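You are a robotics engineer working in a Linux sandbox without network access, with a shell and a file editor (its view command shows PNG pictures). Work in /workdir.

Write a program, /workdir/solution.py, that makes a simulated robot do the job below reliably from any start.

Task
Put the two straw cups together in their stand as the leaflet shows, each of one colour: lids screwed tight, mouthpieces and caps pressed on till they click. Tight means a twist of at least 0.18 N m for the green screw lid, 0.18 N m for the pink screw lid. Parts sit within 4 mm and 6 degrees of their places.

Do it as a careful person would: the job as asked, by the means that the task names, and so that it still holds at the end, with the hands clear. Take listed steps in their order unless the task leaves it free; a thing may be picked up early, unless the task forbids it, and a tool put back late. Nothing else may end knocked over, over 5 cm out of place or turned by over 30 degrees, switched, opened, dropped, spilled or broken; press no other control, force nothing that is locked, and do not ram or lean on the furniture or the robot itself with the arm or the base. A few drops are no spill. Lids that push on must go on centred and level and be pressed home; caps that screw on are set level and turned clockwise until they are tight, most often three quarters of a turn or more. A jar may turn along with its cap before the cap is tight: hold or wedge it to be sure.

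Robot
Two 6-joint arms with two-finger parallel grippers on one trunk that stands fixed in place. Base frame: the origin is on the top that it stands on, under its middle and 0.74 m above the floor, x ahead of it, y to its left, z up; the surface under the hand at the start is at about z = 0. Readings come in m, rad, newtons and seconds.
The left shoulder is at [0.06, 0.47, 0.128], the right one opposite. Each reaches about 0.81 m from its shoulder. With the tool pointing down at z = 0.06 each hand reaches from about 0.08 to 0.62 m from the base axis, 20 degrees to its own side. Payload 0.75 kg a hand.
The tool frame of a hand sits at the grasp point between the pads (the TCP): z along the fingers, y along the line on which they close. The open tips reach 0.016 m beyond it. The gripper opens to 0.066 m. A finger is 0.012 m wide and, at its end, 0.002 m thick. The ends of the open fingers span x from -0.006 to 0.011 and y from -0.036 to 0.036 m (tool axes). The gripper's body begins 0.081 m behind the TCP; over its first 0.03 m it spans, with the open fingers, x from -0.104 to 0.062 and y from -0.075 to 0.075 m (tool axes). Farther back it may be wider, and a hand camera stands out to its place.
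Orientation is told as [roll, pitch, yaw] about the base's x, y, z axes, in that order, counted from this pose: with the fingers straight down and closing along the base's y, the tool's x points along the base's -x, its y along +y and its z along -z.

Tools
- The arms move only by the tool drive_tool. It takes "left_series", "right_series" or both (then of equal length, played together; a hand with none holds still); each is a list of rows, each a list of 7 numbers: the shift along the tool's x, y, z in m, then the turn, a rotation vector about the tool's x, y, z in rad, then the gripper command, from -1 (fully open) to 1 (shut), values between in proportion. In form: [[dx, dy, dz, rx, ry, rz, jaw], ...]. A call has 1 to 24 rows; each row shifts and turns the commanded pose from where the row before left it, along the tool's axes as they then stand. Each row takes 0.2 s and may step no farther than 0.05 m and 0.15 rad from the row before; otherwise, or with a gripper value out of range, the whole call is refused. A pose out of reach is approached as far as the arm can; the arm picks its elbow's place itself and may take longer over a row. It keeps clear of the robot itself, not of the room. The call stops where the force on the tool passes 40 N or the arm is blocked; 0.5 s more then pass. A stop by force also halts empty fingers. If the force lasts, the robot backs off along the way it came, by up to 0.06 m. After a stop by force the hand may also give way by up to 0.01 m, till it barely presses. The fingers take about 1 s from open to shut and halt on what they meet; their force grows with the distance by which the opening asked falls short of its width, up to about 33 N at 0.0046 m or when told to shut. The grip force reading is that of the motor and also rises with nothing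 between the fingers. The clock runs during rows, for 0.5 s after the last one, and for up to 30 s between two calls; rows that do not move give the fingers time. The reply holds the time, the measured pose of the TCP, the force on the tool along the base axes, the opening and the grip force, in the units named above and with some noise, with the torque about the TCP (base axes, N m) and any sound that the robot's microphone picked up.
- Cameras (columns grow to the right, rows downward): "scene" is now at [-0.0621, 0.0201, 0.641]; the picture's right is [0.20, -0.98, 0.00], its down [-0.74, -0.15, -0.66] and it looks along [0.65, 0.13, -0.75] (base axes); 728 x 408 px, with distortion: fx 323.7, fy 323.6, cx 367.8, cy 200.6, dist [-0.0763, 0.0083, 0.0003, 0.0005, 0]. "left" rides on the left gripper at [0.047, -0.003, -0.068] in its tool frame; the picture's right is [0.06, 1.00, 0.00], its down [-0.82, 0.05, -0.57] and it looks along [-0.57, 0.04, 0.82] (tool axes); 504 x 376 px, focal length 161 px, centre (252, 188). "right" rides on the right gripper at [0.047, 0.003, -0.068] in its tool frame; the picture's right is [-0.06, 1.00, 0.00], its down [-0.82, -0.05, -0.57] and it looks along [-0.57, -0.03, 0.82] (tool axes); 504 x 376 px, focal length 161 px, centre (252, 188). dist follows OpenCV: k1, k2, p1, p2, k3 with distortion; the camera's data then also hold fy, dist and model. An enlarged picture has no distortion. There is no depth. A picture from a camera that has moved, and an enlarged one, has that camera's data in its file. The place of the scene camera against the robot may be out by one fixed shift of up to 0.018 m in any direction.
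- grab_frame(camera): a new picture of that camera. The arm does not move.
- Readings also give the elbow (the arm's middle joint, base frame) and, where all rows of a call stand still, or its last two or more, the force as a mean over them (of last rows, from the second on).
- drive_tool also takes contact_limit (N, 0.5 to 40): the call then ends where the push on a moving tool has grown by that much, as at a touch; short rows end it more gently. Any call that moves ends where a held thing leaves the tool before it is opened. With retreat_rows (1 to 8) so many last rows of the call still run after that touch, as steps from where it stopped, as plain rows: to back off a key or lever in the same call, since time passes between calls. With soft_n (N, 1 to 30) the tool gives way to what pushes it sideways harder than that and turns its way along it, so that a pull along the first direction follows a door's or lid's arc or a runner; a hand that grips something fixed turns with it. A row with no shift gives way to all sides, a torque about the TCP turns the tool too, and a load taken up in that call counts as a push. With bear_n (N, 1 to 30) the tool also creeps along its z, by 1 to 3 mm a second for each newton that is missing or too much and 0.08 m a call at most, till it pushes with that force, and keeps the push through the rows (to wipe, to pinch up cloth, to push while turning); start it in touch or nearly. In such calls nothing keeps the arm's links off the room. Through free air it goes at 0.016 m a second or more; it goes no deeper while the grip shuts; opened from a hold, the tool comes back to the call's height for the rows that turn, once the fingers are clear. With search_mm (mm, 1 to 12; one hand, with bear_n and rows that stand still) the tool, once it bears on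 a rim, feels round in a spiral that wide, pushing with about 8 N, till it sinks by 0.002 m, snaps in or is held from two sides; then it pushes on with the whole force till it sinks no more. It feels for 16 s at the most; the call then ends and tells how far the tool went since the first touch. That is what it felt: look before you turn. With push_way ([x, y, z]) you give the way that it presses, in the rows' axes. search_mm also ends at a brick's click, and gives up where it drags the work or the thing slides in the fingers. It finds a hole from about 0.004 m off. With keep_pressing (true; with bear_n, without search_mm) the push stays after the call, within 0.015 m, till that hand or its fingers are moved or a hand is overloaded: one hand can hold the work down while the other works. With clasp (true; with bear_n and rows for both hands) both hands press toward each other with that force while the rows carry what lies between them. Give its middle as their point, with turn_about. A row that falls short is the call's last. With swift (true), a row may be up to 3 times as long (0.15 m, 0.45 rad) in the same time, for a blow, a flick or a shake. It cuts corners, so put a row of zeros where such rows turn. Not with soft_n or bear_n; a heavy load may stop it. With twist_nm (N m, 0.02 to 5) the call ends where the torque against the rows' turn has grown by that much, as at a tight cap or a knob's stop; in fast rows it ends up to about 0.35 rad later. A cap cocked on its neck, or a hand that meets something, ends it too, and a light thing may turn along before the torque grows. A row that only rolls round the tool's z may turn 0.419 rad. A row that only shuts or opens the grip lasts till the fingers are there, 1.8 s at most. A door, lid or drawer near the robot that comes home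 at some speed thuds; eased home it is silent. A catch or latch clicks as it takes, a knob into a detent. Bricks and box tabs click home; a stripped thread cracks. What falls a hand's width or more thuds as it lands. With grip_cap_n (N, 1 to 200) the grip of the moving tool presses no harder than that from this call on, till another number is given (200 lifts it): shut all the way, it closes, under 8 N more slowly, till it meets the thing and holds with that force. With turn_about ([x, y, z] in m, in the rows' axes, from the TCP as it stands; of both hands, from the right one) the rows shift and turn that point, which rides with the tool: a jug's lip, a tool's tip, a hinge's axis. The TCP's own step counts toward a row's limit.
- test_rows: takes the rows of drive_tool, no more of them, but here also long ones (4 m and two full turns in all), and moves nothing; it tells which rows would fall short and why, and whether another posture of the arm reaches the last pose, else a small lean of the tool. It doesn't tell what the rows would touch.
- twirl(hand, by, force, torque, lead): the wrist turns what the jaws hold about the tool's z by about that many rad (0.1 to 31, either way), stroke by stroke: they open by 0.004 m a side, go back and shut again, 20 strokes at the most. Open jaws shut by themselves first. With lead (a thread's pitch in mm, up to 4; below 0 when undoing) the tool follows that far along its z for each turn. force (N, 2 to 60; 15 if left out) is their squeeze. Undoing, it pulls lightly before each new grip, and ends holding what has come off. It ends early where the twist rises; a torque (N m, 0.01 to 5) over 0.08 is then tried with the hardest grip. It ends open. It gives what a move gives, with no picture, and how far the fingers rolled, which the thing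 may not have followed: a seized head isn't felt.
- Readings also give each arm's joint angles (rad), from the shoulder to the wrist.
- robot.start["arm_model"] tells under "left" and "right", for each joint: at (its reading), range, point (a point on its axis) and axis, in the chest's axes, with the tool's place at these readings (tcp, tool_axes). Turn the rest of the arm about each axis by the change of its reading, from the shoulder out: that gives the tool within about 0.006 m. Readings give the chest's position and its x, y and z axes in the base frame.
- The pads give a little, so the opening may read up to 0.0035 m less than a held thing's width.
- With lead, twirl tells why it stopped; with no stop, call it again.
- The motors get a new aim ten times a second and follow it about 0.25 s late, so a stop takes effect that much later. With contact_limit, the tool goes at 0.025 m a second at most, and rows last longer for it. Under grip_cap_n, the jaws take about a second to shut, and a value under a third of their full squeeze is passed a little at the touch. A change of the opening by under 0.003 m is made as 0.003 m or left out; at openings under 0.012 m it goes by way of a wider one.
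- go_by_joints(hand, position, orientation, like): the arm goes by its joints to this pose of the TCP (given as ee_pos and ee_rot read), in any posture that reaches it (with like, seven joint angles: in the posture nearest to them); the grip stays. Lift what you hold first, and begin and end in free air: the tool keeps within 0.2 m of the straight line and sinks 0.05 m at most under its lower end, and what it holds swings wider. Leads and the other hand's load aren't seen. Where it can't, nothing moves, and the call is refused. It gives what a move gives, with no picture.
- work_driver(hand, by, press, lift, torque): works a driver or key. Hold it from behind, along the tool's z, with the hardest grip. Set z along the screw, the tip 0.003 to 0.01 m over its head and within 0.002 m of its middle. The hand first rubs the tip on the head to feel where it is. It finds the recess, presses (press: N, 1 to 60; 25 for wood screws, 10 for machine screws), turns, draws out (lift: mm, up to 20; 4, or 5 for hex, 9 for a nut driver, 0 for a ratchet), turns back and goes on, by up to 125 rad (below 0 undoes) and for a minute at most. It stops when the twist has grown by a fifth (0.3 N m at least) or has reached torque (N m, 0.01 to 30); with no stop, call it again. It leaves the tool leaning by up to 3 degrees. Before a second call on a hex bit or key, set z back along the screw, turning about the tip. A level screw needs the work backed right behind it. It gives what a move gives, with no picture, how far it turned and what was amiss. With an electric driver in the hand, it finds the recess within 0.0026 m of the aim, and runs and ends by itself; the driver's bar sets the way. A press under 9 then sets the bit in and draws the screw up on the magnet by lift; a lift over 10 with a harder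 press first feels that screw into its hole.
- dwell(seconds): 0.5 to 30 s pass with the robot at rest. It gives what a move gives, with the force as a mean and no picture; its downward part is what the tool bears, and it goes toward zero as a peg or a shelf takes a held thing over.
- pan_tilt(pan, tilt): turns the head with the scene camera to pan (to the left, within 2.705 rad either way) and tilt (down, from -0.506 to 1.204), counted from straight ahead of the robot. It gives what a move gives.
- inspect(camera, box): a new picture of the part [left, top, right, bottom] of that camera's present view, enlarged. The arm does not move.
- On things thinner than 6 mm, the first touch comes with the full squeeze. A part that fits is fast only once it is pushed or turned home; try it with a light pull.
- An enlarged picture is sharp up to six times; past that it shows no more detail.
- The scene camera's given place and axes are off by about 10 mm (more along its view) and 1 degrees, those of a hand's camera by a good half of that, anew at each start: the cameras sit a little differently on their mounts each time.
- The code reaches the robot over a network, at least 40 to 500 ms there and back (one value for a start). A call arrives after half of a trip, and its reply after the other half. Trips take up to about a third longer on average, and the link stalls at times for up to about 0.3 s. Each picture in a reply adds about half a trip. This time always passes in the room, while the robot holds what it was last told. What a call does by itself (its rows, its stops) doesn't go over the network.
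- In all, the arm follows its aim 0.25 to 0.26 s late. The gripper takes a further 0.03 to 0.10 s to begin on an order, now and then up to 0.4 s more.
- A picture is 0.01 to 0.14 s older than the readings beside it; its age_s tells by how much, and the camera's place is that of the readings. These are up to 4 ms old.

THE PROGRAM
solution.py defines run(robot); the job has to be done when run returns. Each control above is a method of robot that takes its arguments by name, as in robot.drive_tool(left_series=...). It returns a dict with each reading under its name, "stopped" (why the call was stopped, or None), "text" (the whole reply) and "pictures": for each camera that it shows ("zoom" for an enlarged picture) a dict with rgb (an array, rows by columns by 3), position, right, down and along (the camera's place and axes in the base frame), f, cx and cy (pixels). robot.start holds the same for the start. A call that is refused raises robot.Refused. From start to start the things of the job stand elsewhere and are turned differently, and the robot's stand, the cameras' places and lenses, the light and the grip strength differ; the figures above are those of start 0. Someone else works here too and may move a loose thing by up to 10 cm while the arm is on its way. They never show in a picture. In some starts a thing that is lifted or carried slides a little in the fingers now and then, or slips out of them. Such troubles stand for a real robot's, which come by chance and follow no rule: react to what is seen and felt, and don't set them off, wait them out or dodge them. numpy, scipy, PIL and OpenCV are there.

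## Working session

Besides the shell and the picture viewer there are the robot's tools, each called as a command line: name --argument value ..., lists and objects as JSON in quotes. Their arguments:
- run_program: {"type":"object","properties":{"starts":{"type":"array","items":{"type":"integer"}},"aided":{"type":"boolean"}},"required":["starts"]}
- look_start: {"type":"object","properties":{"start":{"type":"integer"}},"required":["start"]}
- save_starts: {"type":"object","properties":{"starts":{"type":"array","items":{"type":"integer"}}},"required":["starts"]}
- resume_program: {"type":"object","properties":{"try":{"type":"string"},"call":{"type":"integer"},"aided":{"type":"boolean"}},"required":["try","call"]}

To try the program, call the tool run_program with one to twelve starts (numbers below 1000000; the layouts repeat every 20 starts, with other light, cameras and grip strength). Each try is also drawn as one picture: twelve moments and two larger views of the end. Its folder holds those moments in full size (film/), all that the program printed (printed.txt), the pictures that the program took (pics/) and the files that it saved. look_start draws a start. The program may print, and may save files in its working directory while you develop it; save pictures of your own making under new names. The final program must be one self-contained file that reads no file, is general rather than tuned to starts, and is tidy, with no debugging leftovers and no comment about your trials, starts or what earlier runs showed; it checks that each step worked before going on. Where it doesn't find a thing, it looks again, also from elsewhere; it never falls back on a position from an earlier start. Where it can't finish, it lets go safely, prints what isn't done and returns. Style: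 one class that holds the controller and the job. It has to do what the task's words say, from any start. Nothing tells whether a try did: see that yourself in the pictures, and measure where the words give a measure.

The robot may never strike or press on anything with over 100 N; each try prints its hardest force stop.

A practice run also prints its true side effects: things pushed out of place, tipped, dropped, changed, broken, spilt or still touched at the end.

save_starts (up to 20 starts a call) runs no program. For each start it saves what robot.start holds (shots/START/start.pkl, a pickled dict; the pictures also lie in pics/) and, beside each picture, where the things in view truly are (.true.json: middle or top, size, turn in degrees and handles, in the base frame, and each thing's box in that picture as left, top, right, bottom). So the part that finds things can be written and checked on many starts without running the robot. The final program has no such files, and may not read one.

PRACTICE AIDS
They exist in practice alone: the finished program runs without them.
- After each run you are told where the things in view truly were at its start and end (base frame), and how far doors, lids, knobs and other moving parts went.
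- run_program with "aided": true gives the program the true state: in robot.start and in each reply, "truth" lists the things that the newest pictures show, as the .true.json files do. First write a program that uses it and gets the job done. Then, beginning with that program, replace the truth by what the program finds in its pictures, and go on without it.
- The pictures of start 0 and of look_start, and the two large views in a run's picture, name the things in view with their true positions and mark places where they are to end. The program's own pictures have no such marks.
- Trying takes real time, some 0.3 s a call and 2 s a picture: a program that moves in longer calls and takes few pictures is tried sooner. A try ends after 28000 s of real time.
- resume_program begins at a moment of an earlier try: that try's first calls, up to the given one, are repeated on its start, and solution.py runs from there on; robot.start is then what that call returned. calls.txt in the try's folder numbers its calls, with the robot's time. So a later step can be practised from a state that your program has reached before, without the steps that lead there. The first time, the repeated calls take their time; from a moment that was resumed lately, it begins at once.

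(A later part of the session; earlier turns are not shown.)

```bash
cd /workdir && cat src/g_job.py
```

```text
# ---------------------------------------------------------------------------- the job

class StrawCupJob:
    """The controller of both arms and the cameras, and the steps of the leaflet.

    A step that goes wrong raises RuntimeError; the part is then looked for and tried again.
    """

    def __init__(self, robot):
        self.robot = robot
        self.arms = [Record(side=side, sign=sign, shoulder=np.array([0.0598, 0.47 * sign, 0.128]), jaw=-1.0,
                            told_mount=pose(), load=None) for side, sign in SIDES.items()]
        self.parts = [Record(**vars(thing(f"{colour} {kind}", SHAPES[kind], None, colour)), kind=kind, done=False)
                      for kind in KINDS for colour in COLOURS]
        self.table = thing("table", TABLE, pose())
        self.head = self.board = self.leaflet = None
        self.fixtures, self.room, self.frame = [], [], []
        self.random = np.random.default_rng(0)
        for arm in self.arms:
            use_model(arm, 0 * MODEL_SPREAD)
        self.read(robot.start)
        for arm in self.arms:
            arm.order = links(arm.reading)[2]
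            arm.mount = arm.told_mount = inverse(arm.pose) @ camera_pose(robot.start["pictures"][arm.side])

    # ------------------------------------------------------------------------ what is where

    def located(self):
        return [part for part in self.parts if part.pose is not None]

    def other(self, arm):
        return without(self.arms, arm)[0]

    def obstacles(self, arm, *left_out):
        """What the arm keeps clear of; the fingertips may come closer to the table and the board."""
        floors = [placed(item, nudged(item.pose, -2 * MM * EZ)) for item in [self.table] + self.fixtures[:1]]
        return without(floors + self.room + self.frame + self.fixtures[1:] + self.located()
                       + arm_things(self.other(arm)), arm.load, *left_out)

    def mate_of(self, part):
        return next(item for item in self.fixtures + self.parts
                    if item.colour == part.colour and item.name.endswith(JOINTS[part.kind].mate))

    def seat_of(self, part):
        """The part's pose when assembled, turned as little as possible from its present one."""
        fitting, T = JOINTS[part.kind], part.pose
        R = swing(T[:3, 2], EZ) @ T[:3, :3]
        if part.kind == RING:
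            R = self.board.pose[:3, :3] @ about(EZ, np.copysign(np.pi / 2, T[:3, 0] @ self.board.pose[:3, 1]))
        return pose(R, apply(self.mate_of(part).pose, EZ * fitting.mouth) + EZ * (fitting.height - fitting.mouth))

    def off_seat(self, part):
        """How far the part is beside and above its seat, and by what angle it is turned from it."""
        fitting = JOINTS[part.kind]
        meeting = pose(p=EZ * max(fitting.mouth - fitting.height - fitting.entry, 0))
        error = difference(part.pose @ meeting, self.seat_of(part) @ meeting)
        return Record(beside=norm(error[:2]), above=error[2], angle=norm(error[3:]), meeting=meeting[:3, 3])

    def is_on_seat(self, part):
        off = self.off_seat(part)
        return off.beside < 3 * MM and off.angle < 5 * DEG and abs(off.above) < (3 if part.kind in KINDS[:3] else 12) * MM

    # ------------------------------------------------------------------------ moving

    def read(self, reply):
        self.reply = reply
        for arm in self.arms:
            roll, pitch, yaw = reply[f"{arm.side}_ee_rot"]
            arm.reading = joints_for(pose(about(EZ, yaw) @ about(EY, pitch) @ about(EX, roll) @ DOWN,
                                          reply[f"{arm.side}_ee_pos"] - arm.shoulder))
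            arm.q = arm.reading + arm.offsets
            arm.pose = arm.base @ links(arm.q)[2]
            arm.gap = reply[f"{arm.side}_finger_gap"]
            if arm.load:
                arm.load.pose = arm.pose @ arm.hold

    def play(self, arm, tools, **options):
        """Orders the tool through poses given from the shoulder, as the readings count them."""
        tools = np.array([arm.order, *tools])
        rows = [[*map(float, np.r_[step[:3, 3], rotvec(step)]), arm.jaw] for step in inverse(tools[:-1]) @ tools[1:]]
        rows.append([0.0] * 6 + [arm.jaw])
        arm.order = tools[-1]
        for chunk in np.array_split(rows, -(-len(rows) // 24)):
            self.read(self.robot.drive_tool(**{f"{arm.side}_series": chunk.tolist()}, **options))
            if self.reply["stopped"]:
                arm.order = links(arm.reading)[2]
                break
        return self.reply["stopped"]

    def drive(self, arm, path, speed=1.0):
        """Drives along joint waypoints, taking up each joint's dead band where it turns round."""
        path = np.vstack([arm.q, path])
        tools = links(path)[2]
        strides = np.array([difference(a, b) for a, b in zip(tools[1:], tools)])
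        marks = np.cumsum(np.r_[0, 1e-9 + np.max([norm(strides[:, :3]) / 0.036, norm(strides[:, 3:]) / 0.118,
                                                  np.abs(np.diff(path, axis=0)).max(1) / 0.2], 0)])
        count = int(marks[-1] / speed + 2.5)
        pace = np.minimum(np.minimum(np.arange(count), np.arange(count)[::-1]) * 0.5 + 0.4, 1)
        aims = np.array([np.interp(np.cumsum(np.r_[0, pace]) / pace.sum() * marks[-1], marks, q) for q in path.T]).T
        orders, lead = [], np.clip(joints_for(arm.order) - arm.reading, -DEAD_BAND, DEAD_BAND)
        for before, aim in zip(np.vstack([aims[0], aims]), aims):
            lead = np.clip(lead + 5 * (aim - before), -DEAD_BAND, DEAD_BAND)
            orders.append(aim + lead - arm.offsets)
        stopped = self.play(arm, links(np.array(orders))[2])
        if stopped:
            raise RuntimeError(f"the {arm.side} arm stopped: {stopped}")
        drift = difference(links(aims[-1] - arm.offsets)[2], links(arm.reading)[2])
        arm.order = nudged(arm.order, *(-0.3 * drift).reshape(2, 3))

    def slide(self, arm, target, speed=0.5):
        """Goes straight to a tool pose."""
        change = difference(target, arm.pose)
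        shares = np.linspace(0, 1, 2 + int(norm(change[:3]) / 0.006 + norm(change[3:]) / 0.05))[1:]
        path = joints_for(inverse(arm.base) @ [nudged(arm.pose, *(change * s).reshape(2, 3)) for s in shares])
        if joint_room(path).min() < min(-0.09, joint_room(arm.q) - 0.01):
            raise RuntimeError(f"the {arm.side} arm can't reach that far")
        self.drive(arm, path, speed)
        note("  slid", difference(target, arm.pose) / np.repeat([MM, DEG], 3))

    def creep(self, arm, step):
        """A small shift without any turn, which the arm follows best."""
        stopped = self.play(arm, [nudged(arm.order, step)])
        if stopped:
            raise RuntimeError(f"the {arm.side} arm stopped: {stopped}")

    def strain(self, arm):
        """How far the ordered pose lies below the tool: the soft joints press in proportion."""
        return links(arm.reading)[2][2, 3] - arm.order[2, 3]

    def settle(self, arm, target):
        """Creeps till the readings put the pads at their target."""
        for _ in range(7):
            error = apply(target, PAD) - apply(arm.pose, PAD)
            note("  settle", error / MM)
            if norm(error) < 0.9 * MM or self.strain(arm) > 10 * MM:
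                break
            self.creep(arm, np.clip(0.9 * error, -4 * MM, 4 * MM))

    def set_gap(self, arm, gap, **options):
        arm.jaw = float(1 - 2 * gap / WIDEST)
        self.play(arm, [arm.order], **options)

    def let_go(self, arm, gap):
        if arm.load:
            arm.load.squash, arm.load.carrier, arm.load = 0, None, None
        self.set_gap(arm, gap)

    def back_off(self, arm):
        self.slide(arm, arm.pose @ pose(p=-EZ * BACK_OFF), 0.4)

    def go_to(self, arm, target):
        self.travel(arm, joints_for(inverse(arm.stand) @ target))

    def travel(self, arm, goal):
        """Goes to the joint angles through free air."""
        arm.base = arm.stand
        self.read(self.reply)
        path = free_path(arm, goal, self.obstacles(arm), self.random)
        if path is None:
            raise RuntimeError(f"no free way for the {arm.side} arm")
        self.drive(arm, path)

    def park(self, arm):
        goal = joints_for(pose(DOWN, (0.22, 0.09 * arm.sign, 0.16)))
        if np.abs(goal - arm.q).max() > 0.1:
            self.travel(arm, goal)

    # ------------------------------------------------------------------------ looking

    def enlarged(self, camera, corners):
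        return self.robot.inspect(camera=camera, box=[int(round(c)) for c in corners])["pictures"]["zoom"]

    def overview(self):
        """One sharp picture of the whole work top."""
        told = self.robot.start["pictures"]["scene"]
        size, centre = np.array(told["rgb"].shape[1::-1]), np.array([told["cx"], told["cy"]])
        low, high = np.clip(centre + told["f"] * np.array([(-0.9, -0.36), (0.9, 0.62)]), 0, size)
        span = np.max((high - low) / size) * 0.56 * size
        picture = mosaic([self.enlarged("scene", (x, y, x + span[0], y + span[1]))
                          for x in (low[0], high[0] - span[0]) for y in (low[1], high[1] - span[1])])
        self.head = self.head or Record(pose=camera_pose(picture))
        return view_of(picture, self.head)

    def hand_view(self, arm):
        return view_of(self.robot.grab_frame(camera=arm.side)["pictures"][arm.side], arm, arm.mount)

    def close_view(self, arm, point, radius):
        """An enlarged picture round a point, by the arm's camera or, without an arm, the head's."""
        name, body, mount = (arm.side, arm, arm.mount) if arm else ("scene", self.head, pose())
        told, local = self.robot.start["pictures"][name], apply(inverse(body.pose @ mount), point)
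        depth, size = max(local[2], 0.03), np.array(told["rgb"].shape[1::-1])
        flat = local[:2] / depth
        flat *= np.polyval([*told.get("dist", (0, 0))[1::-1], 1], flat @ flat)
        half = np.clip(told["f"] * radius * norm(local) / depth ** 2, 34, size / 2)
        centre = np.clip((told["cx"], told["cy"]) + told["f"] * flat, half, size - half)
        return view_of(self.enlarged(name, np.r_[centre - half, centre + half]), body, mount)

    def measure(self, arm, views, free, reaches):
        """Fits the hand and the free things to the pictures and keeps what that tells of the hand."""
        marks = self.fixtures + self.located()
        fit([(view, marks, self.robot_in(view)) for view in views], [(arm, stiffness(1.2, 0.2))] + free, reaches)
        arm.base = arm.pose @ inverse(links(arm.q)[2])
        if arm.load:
            arm.hold = inverse(arm.pose) @ arm.load.pose
        note("  measure", difference(arm.pose, arm.stand @ links(arm.q)[2]) / np.repeat([MM, DEG], 3), [(b.name, b.match.outline, b.match.outer, b.match.detail, b.match.inner) for b, _ in free], *[note("m", v, marks, self.robot_in(v)) or "" for v in views])

    def look_at_seat(self, arm, part, doubt):
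        """Measures a part at its seat, and its mate, from the head and the hand; doubt is in mm."""
        mate, fitting = self.mate_of(part), JOINTS[part.kind]
        point = (apply(mate.pose, EZ * fitting.mouth) + middle_of(part)) / 2
        free = [(part, pinched(part, doubt) if part.carrier else stiffness(doubt, 1.5 * doubt))]
        free += [(mate, stiffness((0.4, 0.4, 0.1), 0.15))] * (part.kind != CUP)
        self.measure(arm, [self.close_view(None, point, 0.075), self.close_view(arm, point, 0.07)], free,
                     (22, 14, 8, 5, 4) if doubt > 1.5 else (9, 5, 4))
        if part.match.share < 0.45 or part.match.count < 15:
            raise RuntimeError(f"the {part.name} isn't where it should be")
        note("  off", part.name, (apply(part.pose, self.off_seat(part).meeting) - apply(self.seat_of(part), self.off_seat(part).meeting)) / MM, self.off_seat(part).angle / DEG, part.squash * 100., "mate", (mate.pose[:3, 3] - self.board.pose[:3, 3]) / MM, tilt_of(mate.pose) / DEG)
        return self.off_seat(part)

    def find_workplace(self):
        for pan, tilt in ((0.05, 1.0), (0.3, 0.9), (-0.25, 0.9)):
            self.read(self.robot.pan_tilt(pan=pan, tilt=tilt))
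            self.robot.dwell(seconds=1)
            self.head = None
            view = self.overview()
            T, colours = find_stand(view)
            if T is None:
                continue
            self.board = Record(pose=T)
            self.fixtures = fixtures_on(self.board, colours)
            fit([(view, self.fixtures, [])],
                [(self.head, stiffness(12, 1.2)), (self.board, stiffness((30, 30, 0.01), (0.001, 0.001, 4)))],
                (24, 16, 10, 6, 4, 3), 9)
            if self.fixtures[0].match.share > 0.5:
                self.leaflet = thing("leaflet", LEAFLET, find_leaflet(view, self.board))
                self.room = [self.leaflet, thing("wall", WALL, self.board.pose @ pose(p=EX * 0.36))]
                self.frame = [thing("mast", MAST, pose())] + [
                    thing("foot", ARM_FOOT, pose(p=arm.shoulder * (1, 1, 0))) for arm in self.arms]
                return view
        raise RuntimeError("the stand is nowhere to be seen")

    def robot_in(self, view):
        return self.frame + [item for arm in self.arms
                             for item in (finger_things(arm) if view.body is arm else arm_things(arm))]

    def scenery(self, view, *left_out):
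        return without(self.fixtures + self.located() + self.robot_in(view), *left_out)

    def still_there(self, view, part):
        """Whether the picture shows the part in its place, or can't show it; forgets a wrong place."""
        if part.pose is None:
            return False
        guess, known = placed(part, part.pose), self.scenery(view, part)
        known = near_in(view, guess, known)
        fit([(view, [guess], known)], [(guess, stiffness((2, 2, 0.7), (1, 1, 5)))], (6, 3), 5)
        judge(view, guess, evidence(view, part.colour, known))
        if guess.sure:
            part.pose = guess.pose
        elif guess.missed > max(0.15, 0.5 * guess.seen):
            part.pose = None
        return guess.sure or guess.seen + guess.missed < 0.3 and part.pose is not None

    def take_stock(self, view, parts):
        """Finds loose parts in a picture, the plainest first."""
        supports = [self.table] + self.fixtures + [part for part in self.parts if part.done]
        for colour in COLOURS:
            sought = {part.name: part for part in parts if part.colour == colour and not self.still_there(view, part)}
            while sought:
                found = locate(view, list(sought.values()), self.scenery(view, *sought.values()), supports,
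                               self.leaflet)
                if not found:
                    break
                for guess in [g for g in found if g.sure] or [max(found, key=lambda g: g.worth / g.area)]:
                    sought.pop(guess.name).pose = guess.pose
                    note("found", guess.name, middle_of(guess) / MM, tilt_of(guess.pose) / DEG, guess.sure, guess.seen, guess.missed, guess.match.outline)
        note("stock", view, self.fixtures + self.located(), self.robot_in(view))

    def sighting(self, arm, reach):
        """Joint readings, the hand camera's true pose and its weights, or None if the picture is unclear."""
        view, marks = self.hand_view(arm), self.fixtures + self.located()
        shift = best_shift(view, marks, finger_things(arm), reach)
        spot, eye = project(view, self.board.pose[:3, 3])[0].clip(80, 300), pose(p=eye_of(view)[:3, 3])
        arm.pose = eye @ pose(swing(rays(view, spot + shift), rays(view, spot))) @ inverse(eye) @ arm.pose
        doubt = fit([(view, marks, self.robot_in(view))], [(arm, stiffness(20, 4))], (16, 12, 8, 5, 3), 8)
        if sum(m.match.count for m in marks) <= 0.5 * sum(m.match.outer + m.match.inner for m in marks):
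            return None
        doubt += inverse(stiffness(0.5, 0.12))
        return arm.reading, eye_of(view), inverse(np.linalg.cholesky(doubt[:6, :6]))

    def learn_arm(self, arm):
        """Looks at the work from several postures to learn where the hand and its camera truly are."""
        sightings = []
        for q in viewing_postures(arm, self.board.pose[:3, 3], self.obstacles(arm), self.random):
            self.travel(arm, q)
            sighting = self.sighting(arm, 36 if len(sightings) < 3 else 15)
            if sighting:
                sightings.append(sighting)
                calibrate(arm, sightings)
            self.read(self.reply)
        note("model", arm.model[:18] / np.r_[[MM] * 3, [DEG] * 3, [MM] * 3, [DEG] * 9], calibrate(arm, sightings))
        self.park(arm)
        if len(sightings) < 4:
            raise RuntimeError(f"the {arm.side} hand's camera doesn't show the work")

    def survey(self):
        for arm in self.arms:
            self.park(arm)
        self.take_stock(self.overview(), [part for part in self.parts if not part.done and not part.carrier])

    # ------------------------------------------------------------------------ fetching a part

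    def ways(self, part, T, rise, arms=None, grips=None, eye=None):
        """Costs and tool poses, by arm and grip, for handling the part at pose T."""
        costs, tools = zip(*(approaches(arm, part.kind, T, grips or grips_for(part.kind),
                                        self.obstacles(arm, part), rise, eye) for arm in arms or self.arms))
        return np.array(costs), np.array(tools)

    def ways_to_seat(self, part, arms=None, grips=None):
        return self.ways(part, self.seat_of(part), JOINTS[part.kind].rise, arms, grips, self.head.pose[:3, 3])

    def stopovers(self, part):
        """Poses in which the part can be left on a free spot, to be taken anew."""
        x, y = np.mgrid[0.1:0.33:0.015, -0.3:0.31:0.02].reshape(2, -1)
        inside = np.min((0.135, 0.36) - np.abs(apply(inverse(self.board.pose), np.c_[x, y, 0 * x])[:, :2]), 1)
        spots, radius = np.c_[x, y, 9 * MM * (inside > 0)], part.shape.radius
        space = clearance(spots + EZ * 0.01, 0, without(self.frame + self.fixtures[1:] + self.located(), part), 0.1)
        worth = np.where((np.abs(inside) > 0.7 * radius) & (space > radius), space - 0.1 * np.abs(y), -np.inf)
        upright = [T for T in resting_poses(part.kind) if part.kind not in (RING, STRAW) and tilt_of(T) < 0.1]
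        lying = [T for T in resting_poses(part.kind) if 0.1 < tilt_of(T) < 1.6]
        for _ in range(3):
            if np.isfinite(worth.max()):
                spot = spots[worth.argmax()]
                worth[norm(spots - spot) < 0.12] = -np.inf
                yield from (nudged(T, spot) for T in upright + lying[::len(lying) // 6])

    def plan(self, part):
        """The arm, the grip and the tool pose for taking the part, and a stopover if it needs one."""
        grips = grips_for(part.kind)
        own = np.array([grip.cost for grip in grips])
        (taking, tools), (seating, _) = self.ways(part, part.pose, 0.06), self.ways_to_seat(part)
        best, stopover = own + taking + seating, None
        for T in self.stopovers(part):
            if best.min() < 6 or stopover is not None and best.min() < 9:
                break
            there, _ = self.ways(part, T, 0.06)
            total = own + taking + there + min((own + there + seating).min(), 30 + 10 * tilt_of(T)) + 4
            if total.min() < best.min():
                best, stopover = total, T
        if np.isinf(best.min()):
            raise RuntimeError(f"no hand can get at the {part.name}")
        a, g = np.unravel_index(best.argmin(), best.shape)
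        note("plan", part.name, self.arms[a].side, best.min(), own[g], taking[a, g], seating[a, g], "tilt", 180 - tilt_of(tools[a, g]) / DEG, 180 - tilt_of(grips[g].tool) / DEG, "" if stopover is None else ("STOPOVER", stopover[:3, 3], tilt_of(stopover) / DEG))
        return self.arms[a], grips[g], tools[a, g], stopover

    def pick(self, part):
        arm, grip, tool, stopover = self.plan(part)
        hold = inverse(tool) @ part.pose
        arm.jaw = float(1 - 2 * grip.gap / WIDEST)
        self.go_to(arm, tool @ pose(p=-EZ * BACK_OFF))
        self.measure(arm, [self.hand_view(arm)], [(part, stiffness((3, 3, 1.5), (3, 3, 6)))], (12, 7, 4, 3))
        if part.match.outline < 0.6:
            raise RuntimeError(f"the {part.name} has moved")
        note("  pick moved", difference(part.pose @ inverse(hold), tool) / np.repeat([MM, DEG], 3))
        tool = part.pose @ inverse(hold)
        self.slide(arm, tool @ pose(p=-EZ * 0.02))
        self.slide(arm, tool @ pose(p=-EZ * 0.003), 0.25)
        self.settle(arm, tool)
        self.set_gap(arm, 0, grip_cap_n=JOINTS[part.kind].squeeze)
        note("  gripped", arm.gap / MM, grip.width / MM, self.reply[f"{arm.side}_grasp_force"])
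        if not -5 * MM < arm.gap - grip.width < 3 * MM:
            self.let_go(arm, grip.gap)
            raise RuntimeError(f"the fingers missed the {part.name}")
        arm.load, arm.hold, arm.grip, arm.stopover, part.carrier = part, hold, grip, stopover, arm
        self.slide(arm, nudged(arm.pose, EZ * 0.06), 0.4)
        self.look_at_load(arm)
        return arm

    def look_at_load(self, arm):
        part, before = arm.load, arm.hold
        view = self.close_view(arm, middle_of(part), part.shape.radius + 0.025)
        self.measure(arm, [view], [(part, pinched(part, 3))], (20, 12, 7, 4, 3))
        note("  in hand", difference(arm.hold @ inverse(before) @ pose(p=PAD), pose(p=PAD)) / np.repeat([MM, DEG], 3), part.squash * 100.)

    # ------------------------------------------------------------------------ putting it on

    def deliver(self, arm):
        """Takes the held part to its seat if this grip allows that, else to a stopover."""
        part, grips = arm.load, [Record(tool=inverse(arm.hold), gap=arm.grip.gap)]
        cost, tools = self.ways_to_seat(part, [arm], grips)
        if np.isfinite(cost[0, 0]) and arm.stopover is None:
            self.go_to(arm, nudged(tools[0, 0], EZ * JOINTS[part.kind].rise))
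            return self.insert(arm)
        for T in chain([] if arm.stopover is None else [arm.stopover], self.stopovers(part)):
            cost, tools = self.ways(part, T, 0.05, [arm], grips)
            if np.isfinite(cost[0, 0]):
                self.go_to(arm, nudged(tools[0, 0], EZ * 0.05))
                self.slide(arm, tools[0, 0], 0.3)
                self.settle(arm, tools[0, 0])
                self.let_go(arm, arm.grip.gap)
                return self.back_off(arm)
        raise RuntimeError(f"no place to put the {part.name}")

    def hold_above_seat(self, arm, height):
        return nudged(self.seat_of(arm.load), EZ * height) @ inverse(arm.hold)

    def lower(self, arm, height, strain, step=1.5 * MM):
        """Lowers the held part along its mate's axis to a height above its seat, or till it is held up."""
        part = arm.load
        meeting = self.off_seat(part).meeting
        for _ in range(40):
            error = apply(self.seat_of(part), meeting) + EZ * height - apply(part.pose, meeting)
            note("  lower", error / MM, self.strain(arm) / MM, self.reply[f"{arm.side}_contact_force"])
            if error[2] > -0.6 * MM or self.strain(arm) > strain:
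                break
            self.creep(arm, np.r_[0.8 * error[:2], -step * (norm(error[:2]) < 1.5 * MM)])

    def insert(self, arm):
        """Centres the held part just above its mate, lowers it on and lets go."""
        part, fitting = arm.load, JOINTS[arm.load.kind]
        self.look_at_seat(arm, part, 3)
        for _ in range(4):
            self.slide(arm, self.hold_above_seat(arm, fitting.entry + 11 * MM), 0.3)
            self.look_at_seat(arm, part, 1)
            self.lower(arm, fitting.entry + 3 * MM, 11 * MM)
            self.look_at_seat(arm, part, 1)
            inside = max(fitting.entry - 6 * MM, 0)
            self.lower(arm, inside, 10 * MM, 1.2 * MM)
            off = self.look_at_seat(arm, part, 2)
            if off.above < inside + 2.5 * MM and off.angle < 4 * DEG:
                break
        else:
            raise RuntimeError(f"the {part.name} doesn't go on")
        self.lower(arm, 0, 11 * MM, 2 * MM)
        self.look_at_seat(arm, part, 2)
        checkpoint(self)
        self.let_go(arm, arm.grip.gap)
        self.back_off(arm)
        self.look_at_seat(arm, part, 2)

    # ------------------------------------------------------------------------ the steps

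    def prepare(self):
        for arm in self.arms:
            self.park(arm)
        self.take_stock(self.find_workplace(), self.parts)
        for arm in self.arms:
            self.learn_arm(arm)

    def install(self, part):
        for _ in range(4):
            try:
                self.survey()
                if not self.is_on_seat(part):
                    self.deliver(self.pick(part))
                if self.is_on_seat(part):
                    part.done = True
                    return
            except RuntimeError as trouble:
                note("TROUBLE", trouble)
                if any(arm.load for arm in self.arms):
                    raise
        raise RuntimeError("failed")

    def run(self):
        self.prepare()
        for part in self.parts[:7]:
            if not part.done:
                checkpoint(self)
                self.install(part)
        checkpoint(self)


def run(robot):
    StrawCupJob(robot).run()
```

```bash
cd /workdir && cat src/a_geom.py src/b_parts.py
```

```text
"""Assembles the green and the pink straw cup in their stand.

The parts are found by fitting their shapes to the edges in the cameras' pictures. The same
fit tells where each hand truly is and how a part sits in its fingers, so every grasp and every
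insertion is aimed by sight, and every step is checked before the next one begins.
"""
from functools import cache
from itertools import chain
from types import SimpleNamespace as Record

import cv2
import numpy as np
from numpy.linalg import inv as inverse
from scipy.linalg import block_diag
from scipy.spatial import ConvexHull

MM = 1e-3
DEG = np.pi / 180
EX, EY, EZ = np.eye(3)


# ---------------------------------------------------------------------------- poses

def rot(vector):
    return cv2.Rodrigues(np.asarray(vector, float).reshape(3, 1))[0]


def rotvec(R):
    """Rotation vector of a matrix, exact for small angles too."""
    skew = np.array([R[2, 1] - R[1, 2], R[0, 2] - R[2, 0], R[1, 0] - R[0, 1]]) / 2
    sine, cosine = np.linalg.norm(skew), (np.trace(R[:3, :3]) - 1) / 2
    if sine > 1e-4:
        return skew * np.arctan2(sine, cosine) / sine
    return skew if cosine > 0 else cv2.Rodrigues(np.ascontiguousarray(R[:3, :3]))[0].ravel()


def about(axis, angles):
    """Rotation matrices about one axis, for any array of angles."""
    angles, cross = np.asarray(angles, float)[..., None, None], np.cross(np.eye(3), axis)
    return np.eye(3) + np.sin(angles) * cross + (1 - np.cos(angles)) * (cross @ cross)


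def pose(R=np.eye(3), p=(0, 0, 0)):
    T = np.zeros(np.broadcast_shapes(np.shape(R)[:-2], np.shape(p)[:-1]) + (4, 4))
    T[..., :3, :3], T[..., :3, 3], T[..., 3, 3] = R, p, 1
    return T


def apply(T, points):
    return np.asarray(points) @ T[:3, :3].T + T[:3, 3]


def apply_each(Ts, points):
    return points @ Ts[:, :3, :3].swapaxes(1, 2) + Ts[:, None, :3, 3]


def nudged(T, shift=(0, 0, 0), turn=(0, 0, 0)):
    """T shifted and turned about its own origin, along the base axes."""
    return pose(rot(turn) @ T[:3, :3], T[:3, 3] + shift)


def difference(A, B):
    """The shift and the turn that nudge B into A."""
    return np.r_[A[:3, 3] - B[:3, 3], rotvec(A[:3, :3] @ B[:3, :3].T)]


def norm(v):
    return np.sqrt(np.sum(np.square(v), axis=-1))


def unit(v):
    return v / np.maximum(norm(v), 1e-12)[..., None]


def swing(a, b):
    """The smallest rotation that turns direction a into b."""
    axis = np.cross(a, b)
    if norm(axis) < 1e-9:
        axis = np.cross(a, EX if abs(a[0]) < 0.9 else EY) * 1e-10
    return rot(unit(axis) * np.arctan2(norm(axis), np.dot(a, b)))


def tilt_of(T):
    return np.arccos(np.clip(T[2, 2], -1, 1))


def wrapped(angle, period=2 * np.pi):
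    return (angle + period / 2) % period - period / 2


# ---------------------------------------------------------------------------- shapes

def lathe(profile, frame=None):
    """A solid of revolution; the profile lists (radius, height) in mm, anticlockwise."""
    return Record(profile=np.array(profile, float) * MM, frame=pose() if frame is None else frame)


def rod(a, b, radius):
    a, b = np.array(a, float), np.array(b, float)
    length = norm(b - a)
    return lathe([(0, 0), (radius, 0), (radius, length), (0, length)],
                 pose(swing(EZ, unit(b - a)), a * MM))


def block(corners):
    """The convex solid around the corners (mm), with its faces and its edges."""
    corners = np.array(corners, float) * MM
    hull = ConvexHull(corners)
    edges = [np.r_[corners[np.delete(face, k)].ravel(), hull.equations[i, :3], hull.equations[j, :3]]
             for i, face in enumerate(hull.simplices) for k, j in enumerate(hull.neighbors[i])
             if i < j and hull.equations[i, :3] @ hull.equations[j, :3] < 0.99]
    return Record(corners=corners, planes=np.unique(hull.equations.round(8), axis=0),
                  edges=np.array(edges))


def box(xs, ys, zs):
    return block([(x, y, z) for x in xs for y in ys for z in zs])


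def shape(*solids):
    """Joins solids to the tables that the renderer and the collision test work on."""
    lathes = [s for s in solids if hasattr(s, "profile")]
    blocks = [s for s in solids if hasattr(s, "planes")]
    cones, circles, pieces = [], [], [b.corners for b in blocks]
    bounds = [(pose(p=(p.min(0) + p.max(0)) / 2), np.ptp(p, axis=0) / 2) for p in pieces]
    skin = list(pieces)
    spokes = about(EZ, np.arange(20) * np.pi / 10)[:, :, 0]
    for solid in lathes:
        place = np.r_[solid.frame[:3, 3], solid.frame[:3, 2]]
        start, end = solid.profile, np.roll(solid.profile, -1, axis=0)
        normals = unit((end - start)[:, ::-1] * (1, -1))
        see_through = start[:, 0].min() > 0.7 * start[:, 0].max()
        if see_through:
            cuts = apply(solid.frame, spokes[:, None] * start[:, :1] + EZ * start[:, 1:])
            pieces += list(np.concatenate([cuts, np.roll(cuts, 1, axis=0)], 1))
        for a, b, before, normal in zip(start, end, np.roll(normals, 1, axis=0), normals):
            if a[0] > 0 or b[0] > 0:
                cones.append(np.r_[place, a, b + (0, 1e-5 * (a[1] == b[1])), normal])
            if a[0] > 0:
                circles.append(np.r_[place, solid.frame[:3, 0], a, before, normal])
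            if normal[0] > 0:
                hoops = [apply(solid.frame, spokes * r + EZ * z)
                         for r, z in np.linspace(a, b, 2 + int(norm(b - a) / 0.015))]
                pieces += [] if see_through else [np.vstack([hoops[0], hoops[-1]])]
                skin.append(np.vstack(hoops)[::1 if a[0] > 0.015 else 5])
                bounds.append((solid.frame @ pose(p=EZ * (a[1] + b[1]) / 2),
                               (max(a[0], b[0]), np.inf, (b[1] - a[1]) / 2)))
    points = np.vstack(pieces)
    centre = (points.min(0) + points.max(0)) / 2
    return Record(blocks=blocks, cones=np.reshape(cones, (-1, 12)), circles=np.reshape(circles, (-1, 15)),
                  points=points, splits=np.cumsum([len(p) for p in pieces])[:-1], skin=np.vstack(skin),
                  frames=np.array([T for T, _ in bounds]), halves=np.array([h for _, h in bounds]),
                  centre=centre, radius=norm(points - centre).max() * 1.02)


def thing(name, form, T, colour=None, carrier=None):
    return Record(name=name, shape=form, pose=T, colour=colour, carrier=carrier, squash=0)


def without(things, *left_out):
    return [item for item in things if not any(item is other for other in left_out)]


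def squashed(item):
    """The thing's pose, narrowed as far as it gives between the fingers."""
    if not item.squash:
        return item.pose
    hand = item.carrier.pose
    return hand @ np.diag([1, 1 - item.squash, 1, 1]) @ inverse(hand) @ item.pose


def middle_of(item):
    return apply(item.pose, item.shape.centre)


def clearance(points, radii, things, limit=0.03):
    """How far each ball keeps from the things, up to limit; hollow things count as solid."""
    frames = np.concatenate([item.pose @ item.shape.frames for item in things])
    halves = np.concatenate([item.shape.halves for item in things])
    flat = np.ascontiguousarray(points.reshape(-1, 3).T, np.float32)
    radii = np.broadcast_to(radii, points.shape[:-1]).ravel()
    result = np.full(len(radii), limit)
    if not len(radii):
        return result.reshape(points.shape[:-1])
    low, high = flat - radii.astype(np.float32), flat + radii.astype(np.float32)
    lowest, highest = low.min(1), high.max(1)
    for T, half in zip(frames, halves):
        is_round = np.isinf(half[1])
        extent = np.abs(T[:3, :3]) @ (half[[0, 0, 2]] if is_round else half) + limit
        start, end = np.float32(T[:3, 3] - extent), np.float32(T[:3, 3] + extent)
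        if np.any(start > highest) or np.any(end < lowest):
            continue
        near = np.flatnonzero(np.all((high > start[:, None]) & (low < end[:, None]), 0))
        local = np.abs((flat[:, near].T - T[:3, 3]) @ T[:3, :3])
        if is_round:
            local[:, 0] = np.hypot(local[:, 0], local[:, 1])
        local -= half
        distance = norm(np.maximum(local, 0)) + np.minimum(local.max(1), 0)
        result[near] = np.minimum(result[near], distance - radii[near])
    return result.reshape(points.shape[:-1])


# ---------------------------------------------------------------------------- the kit, in mm

def handle_ring():
    solids = [lathe([(26.7, 0), (32.5, 0), (32.5, 6), (26.7, 6)])]
    bend = [(31, 3), (47.5, 3), (53.2, 0.2), (55.8, -7.1), (56.8, -25.9), (46.7, -37.5)]
    for side in (1, -1):
        path = np.array([(side * x, 0, z) for x, z in bend], float)
        solids += [rod(a, b + unit(b - a) * 0.8, 3.5) for a, b in zip(path, path[1:])]
    return shape(*solids)


COLOURS = ("green", "pink")
CUP, RING, STRAW, LID, MOUTHPIECE, CAP = KINDS = (
    "cup", "handle ring", "valve straw", "screw lid", "mouthpiece", "dust cap")
SHAPES = {
    CUP: shape(lathe([(0, 0), (24.6, 0), (26.5, 2), (30, 72), (26, 72), (26, 92), (23.6, 92), (23.6, 3),
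                      (0, 3)])),
    RING: handle_ring(),
    STRAW: shape(lathe([(2.5, 0), (3.5, 0), (3.5, 77), (22.9, 77), (22.9, 79.6), (25.2, 79.6), (25.2, 81.7),
                        (4.95, 81.7), (4.95, 113), (4.6, 114), (2.7, 114)])),
    LID: shape(lathe([(27, 0), (29.8, 0), (29.8, 18.8), (18.9, 18.8), (18.9, 26.8), (6.5, 26.8), (6.5, 16.3),
                      (27, 16.3)])),
    MOUTHPIECE: shape(lathe([(6.4, 0), (8.5, 0), (8.5, 17.8), (4.8, 24.1), (4.1, 38), (2.6, 38), (2.6, 16),
                             (6.4, 16)])),
    CAP: shape(lathe([(20.6, 0), (22, 0), (22.3, 40.1), (19.9, 49.5), (13.2, 56), (0, 56), (0, 54),
                      (20.6, 42)])),
}
RESTING_TILTS = {CUP: (0, 87, 180), RING: (0, 53, 180), STRAW: (0, 75, 123), LID: (0, 90, 180),
                 MOUTHPIECE: (0, 90), CAP: (0, 90, 180)}


def joint(mate, mouth, height, entry, rise, play, squeeze, give):
    """How a part goes on its mate, in mm.

    mouth is the height on the mate at which they meet and height that of the seated part. entry and
    rise tell how far above its seat the part begins to fit closely and is wholly clear. play is the
    error that the fit forgives, squeeze the grip's force in newtons, give a measure of its softness.
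    """
    return Record(mate=mate, mouth=mouth * MM, height=height * MM, entry=entry * MM, rise=rise * MM,
                  play=play * MM, squeeze=squeeze, give=give)


JOINTS = {
    CUP: joint("socket", 20, 0, 20, 45, 0.8, 14, 0.005),
    RING: joint(CUP, 92, 72, 20, 75, 0.35, 22, 1e-9),
    STRAW: joint(CUP, 92, 12.4, 3, 98, 0.5, 12, 0.03),
    LID: joint(CUP, 92, 81, 30, 52, 0.45, 20, 0.002),
    MOUTHPIECE: joint(STRAW, 114, 98, 16, 36, 0.5, 15, 0.03),
    CAP: joint(LID, 26.8, 18.8, 8, 75, 0.5, 14, 0.01),
}

BOARD = shape(box((-135, 135), (-359.5, 359.5), (0, 9)))
PLATE = shape(box((-45.4, 45.4), (-114, 114), (11.3, 19)))
SOCKET = shape(lathe([(28.2, 0), (34, 0), (34, 20), (30.2, 20), (28.2, 18)]))
RING_POST = shape(lathe([(0, 9), (31, 9), (31, 55), (24.5, 55), (24.5, 58), (0, 58)]))
STRAW_POST = shape(lathe([(5.5, 9), (16.9, 9), (16.9, 87), (5.5, 87)]))
PIN = shape(rod((0, 0, 9), (0, 0, 16.3), 3.9))
LEAFLET = shape(box((0, 2), (-210, 210), (0, 297)))
PRINT = shape(box((0, 2), (-210, 210), (45, 297)))
TABLE = shape(box((-2000, 2000), (-2000, 2000), (-500, 0)))
WALL = shape(box((0, 500), (-2000, 2000), (0, 2000)))
MAST = shape(rod((0, 0, 0), (0, 0, 15), 54), box((-38, 38), (-38, 38), (0, 55)), rod((0, 0, 0), (-90, 0, 450), 24))


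def fixtures_on(board, colours):
    """The board with its posts and the stand; colours names the left and the right socket's."""
    def fixed(name, form, colour, *place):
        return thing(name, form, board.pose @ pose(p=np.array(place) * MM), colour, board)

    things = [fixed("board", BOARD, "wood", 0, 0, 0), fixed("plate", PLATE, "white", 0, 0, 0)]
    for side, colour in zip((1, -1), colours):
        things += [fixed("socket", SOCKET, colour, 0, 68 * side, 19),
                   fixed("ring post", RING_POST, "wood", 78, 285.3 * side, 0),
                   fixed("straw post", STRAW_POST, "wood", 85, 175.1 * side, 0),
                   fixed("pin", PIN, "wood", -100, 65 * side, 0)]
    return things
```

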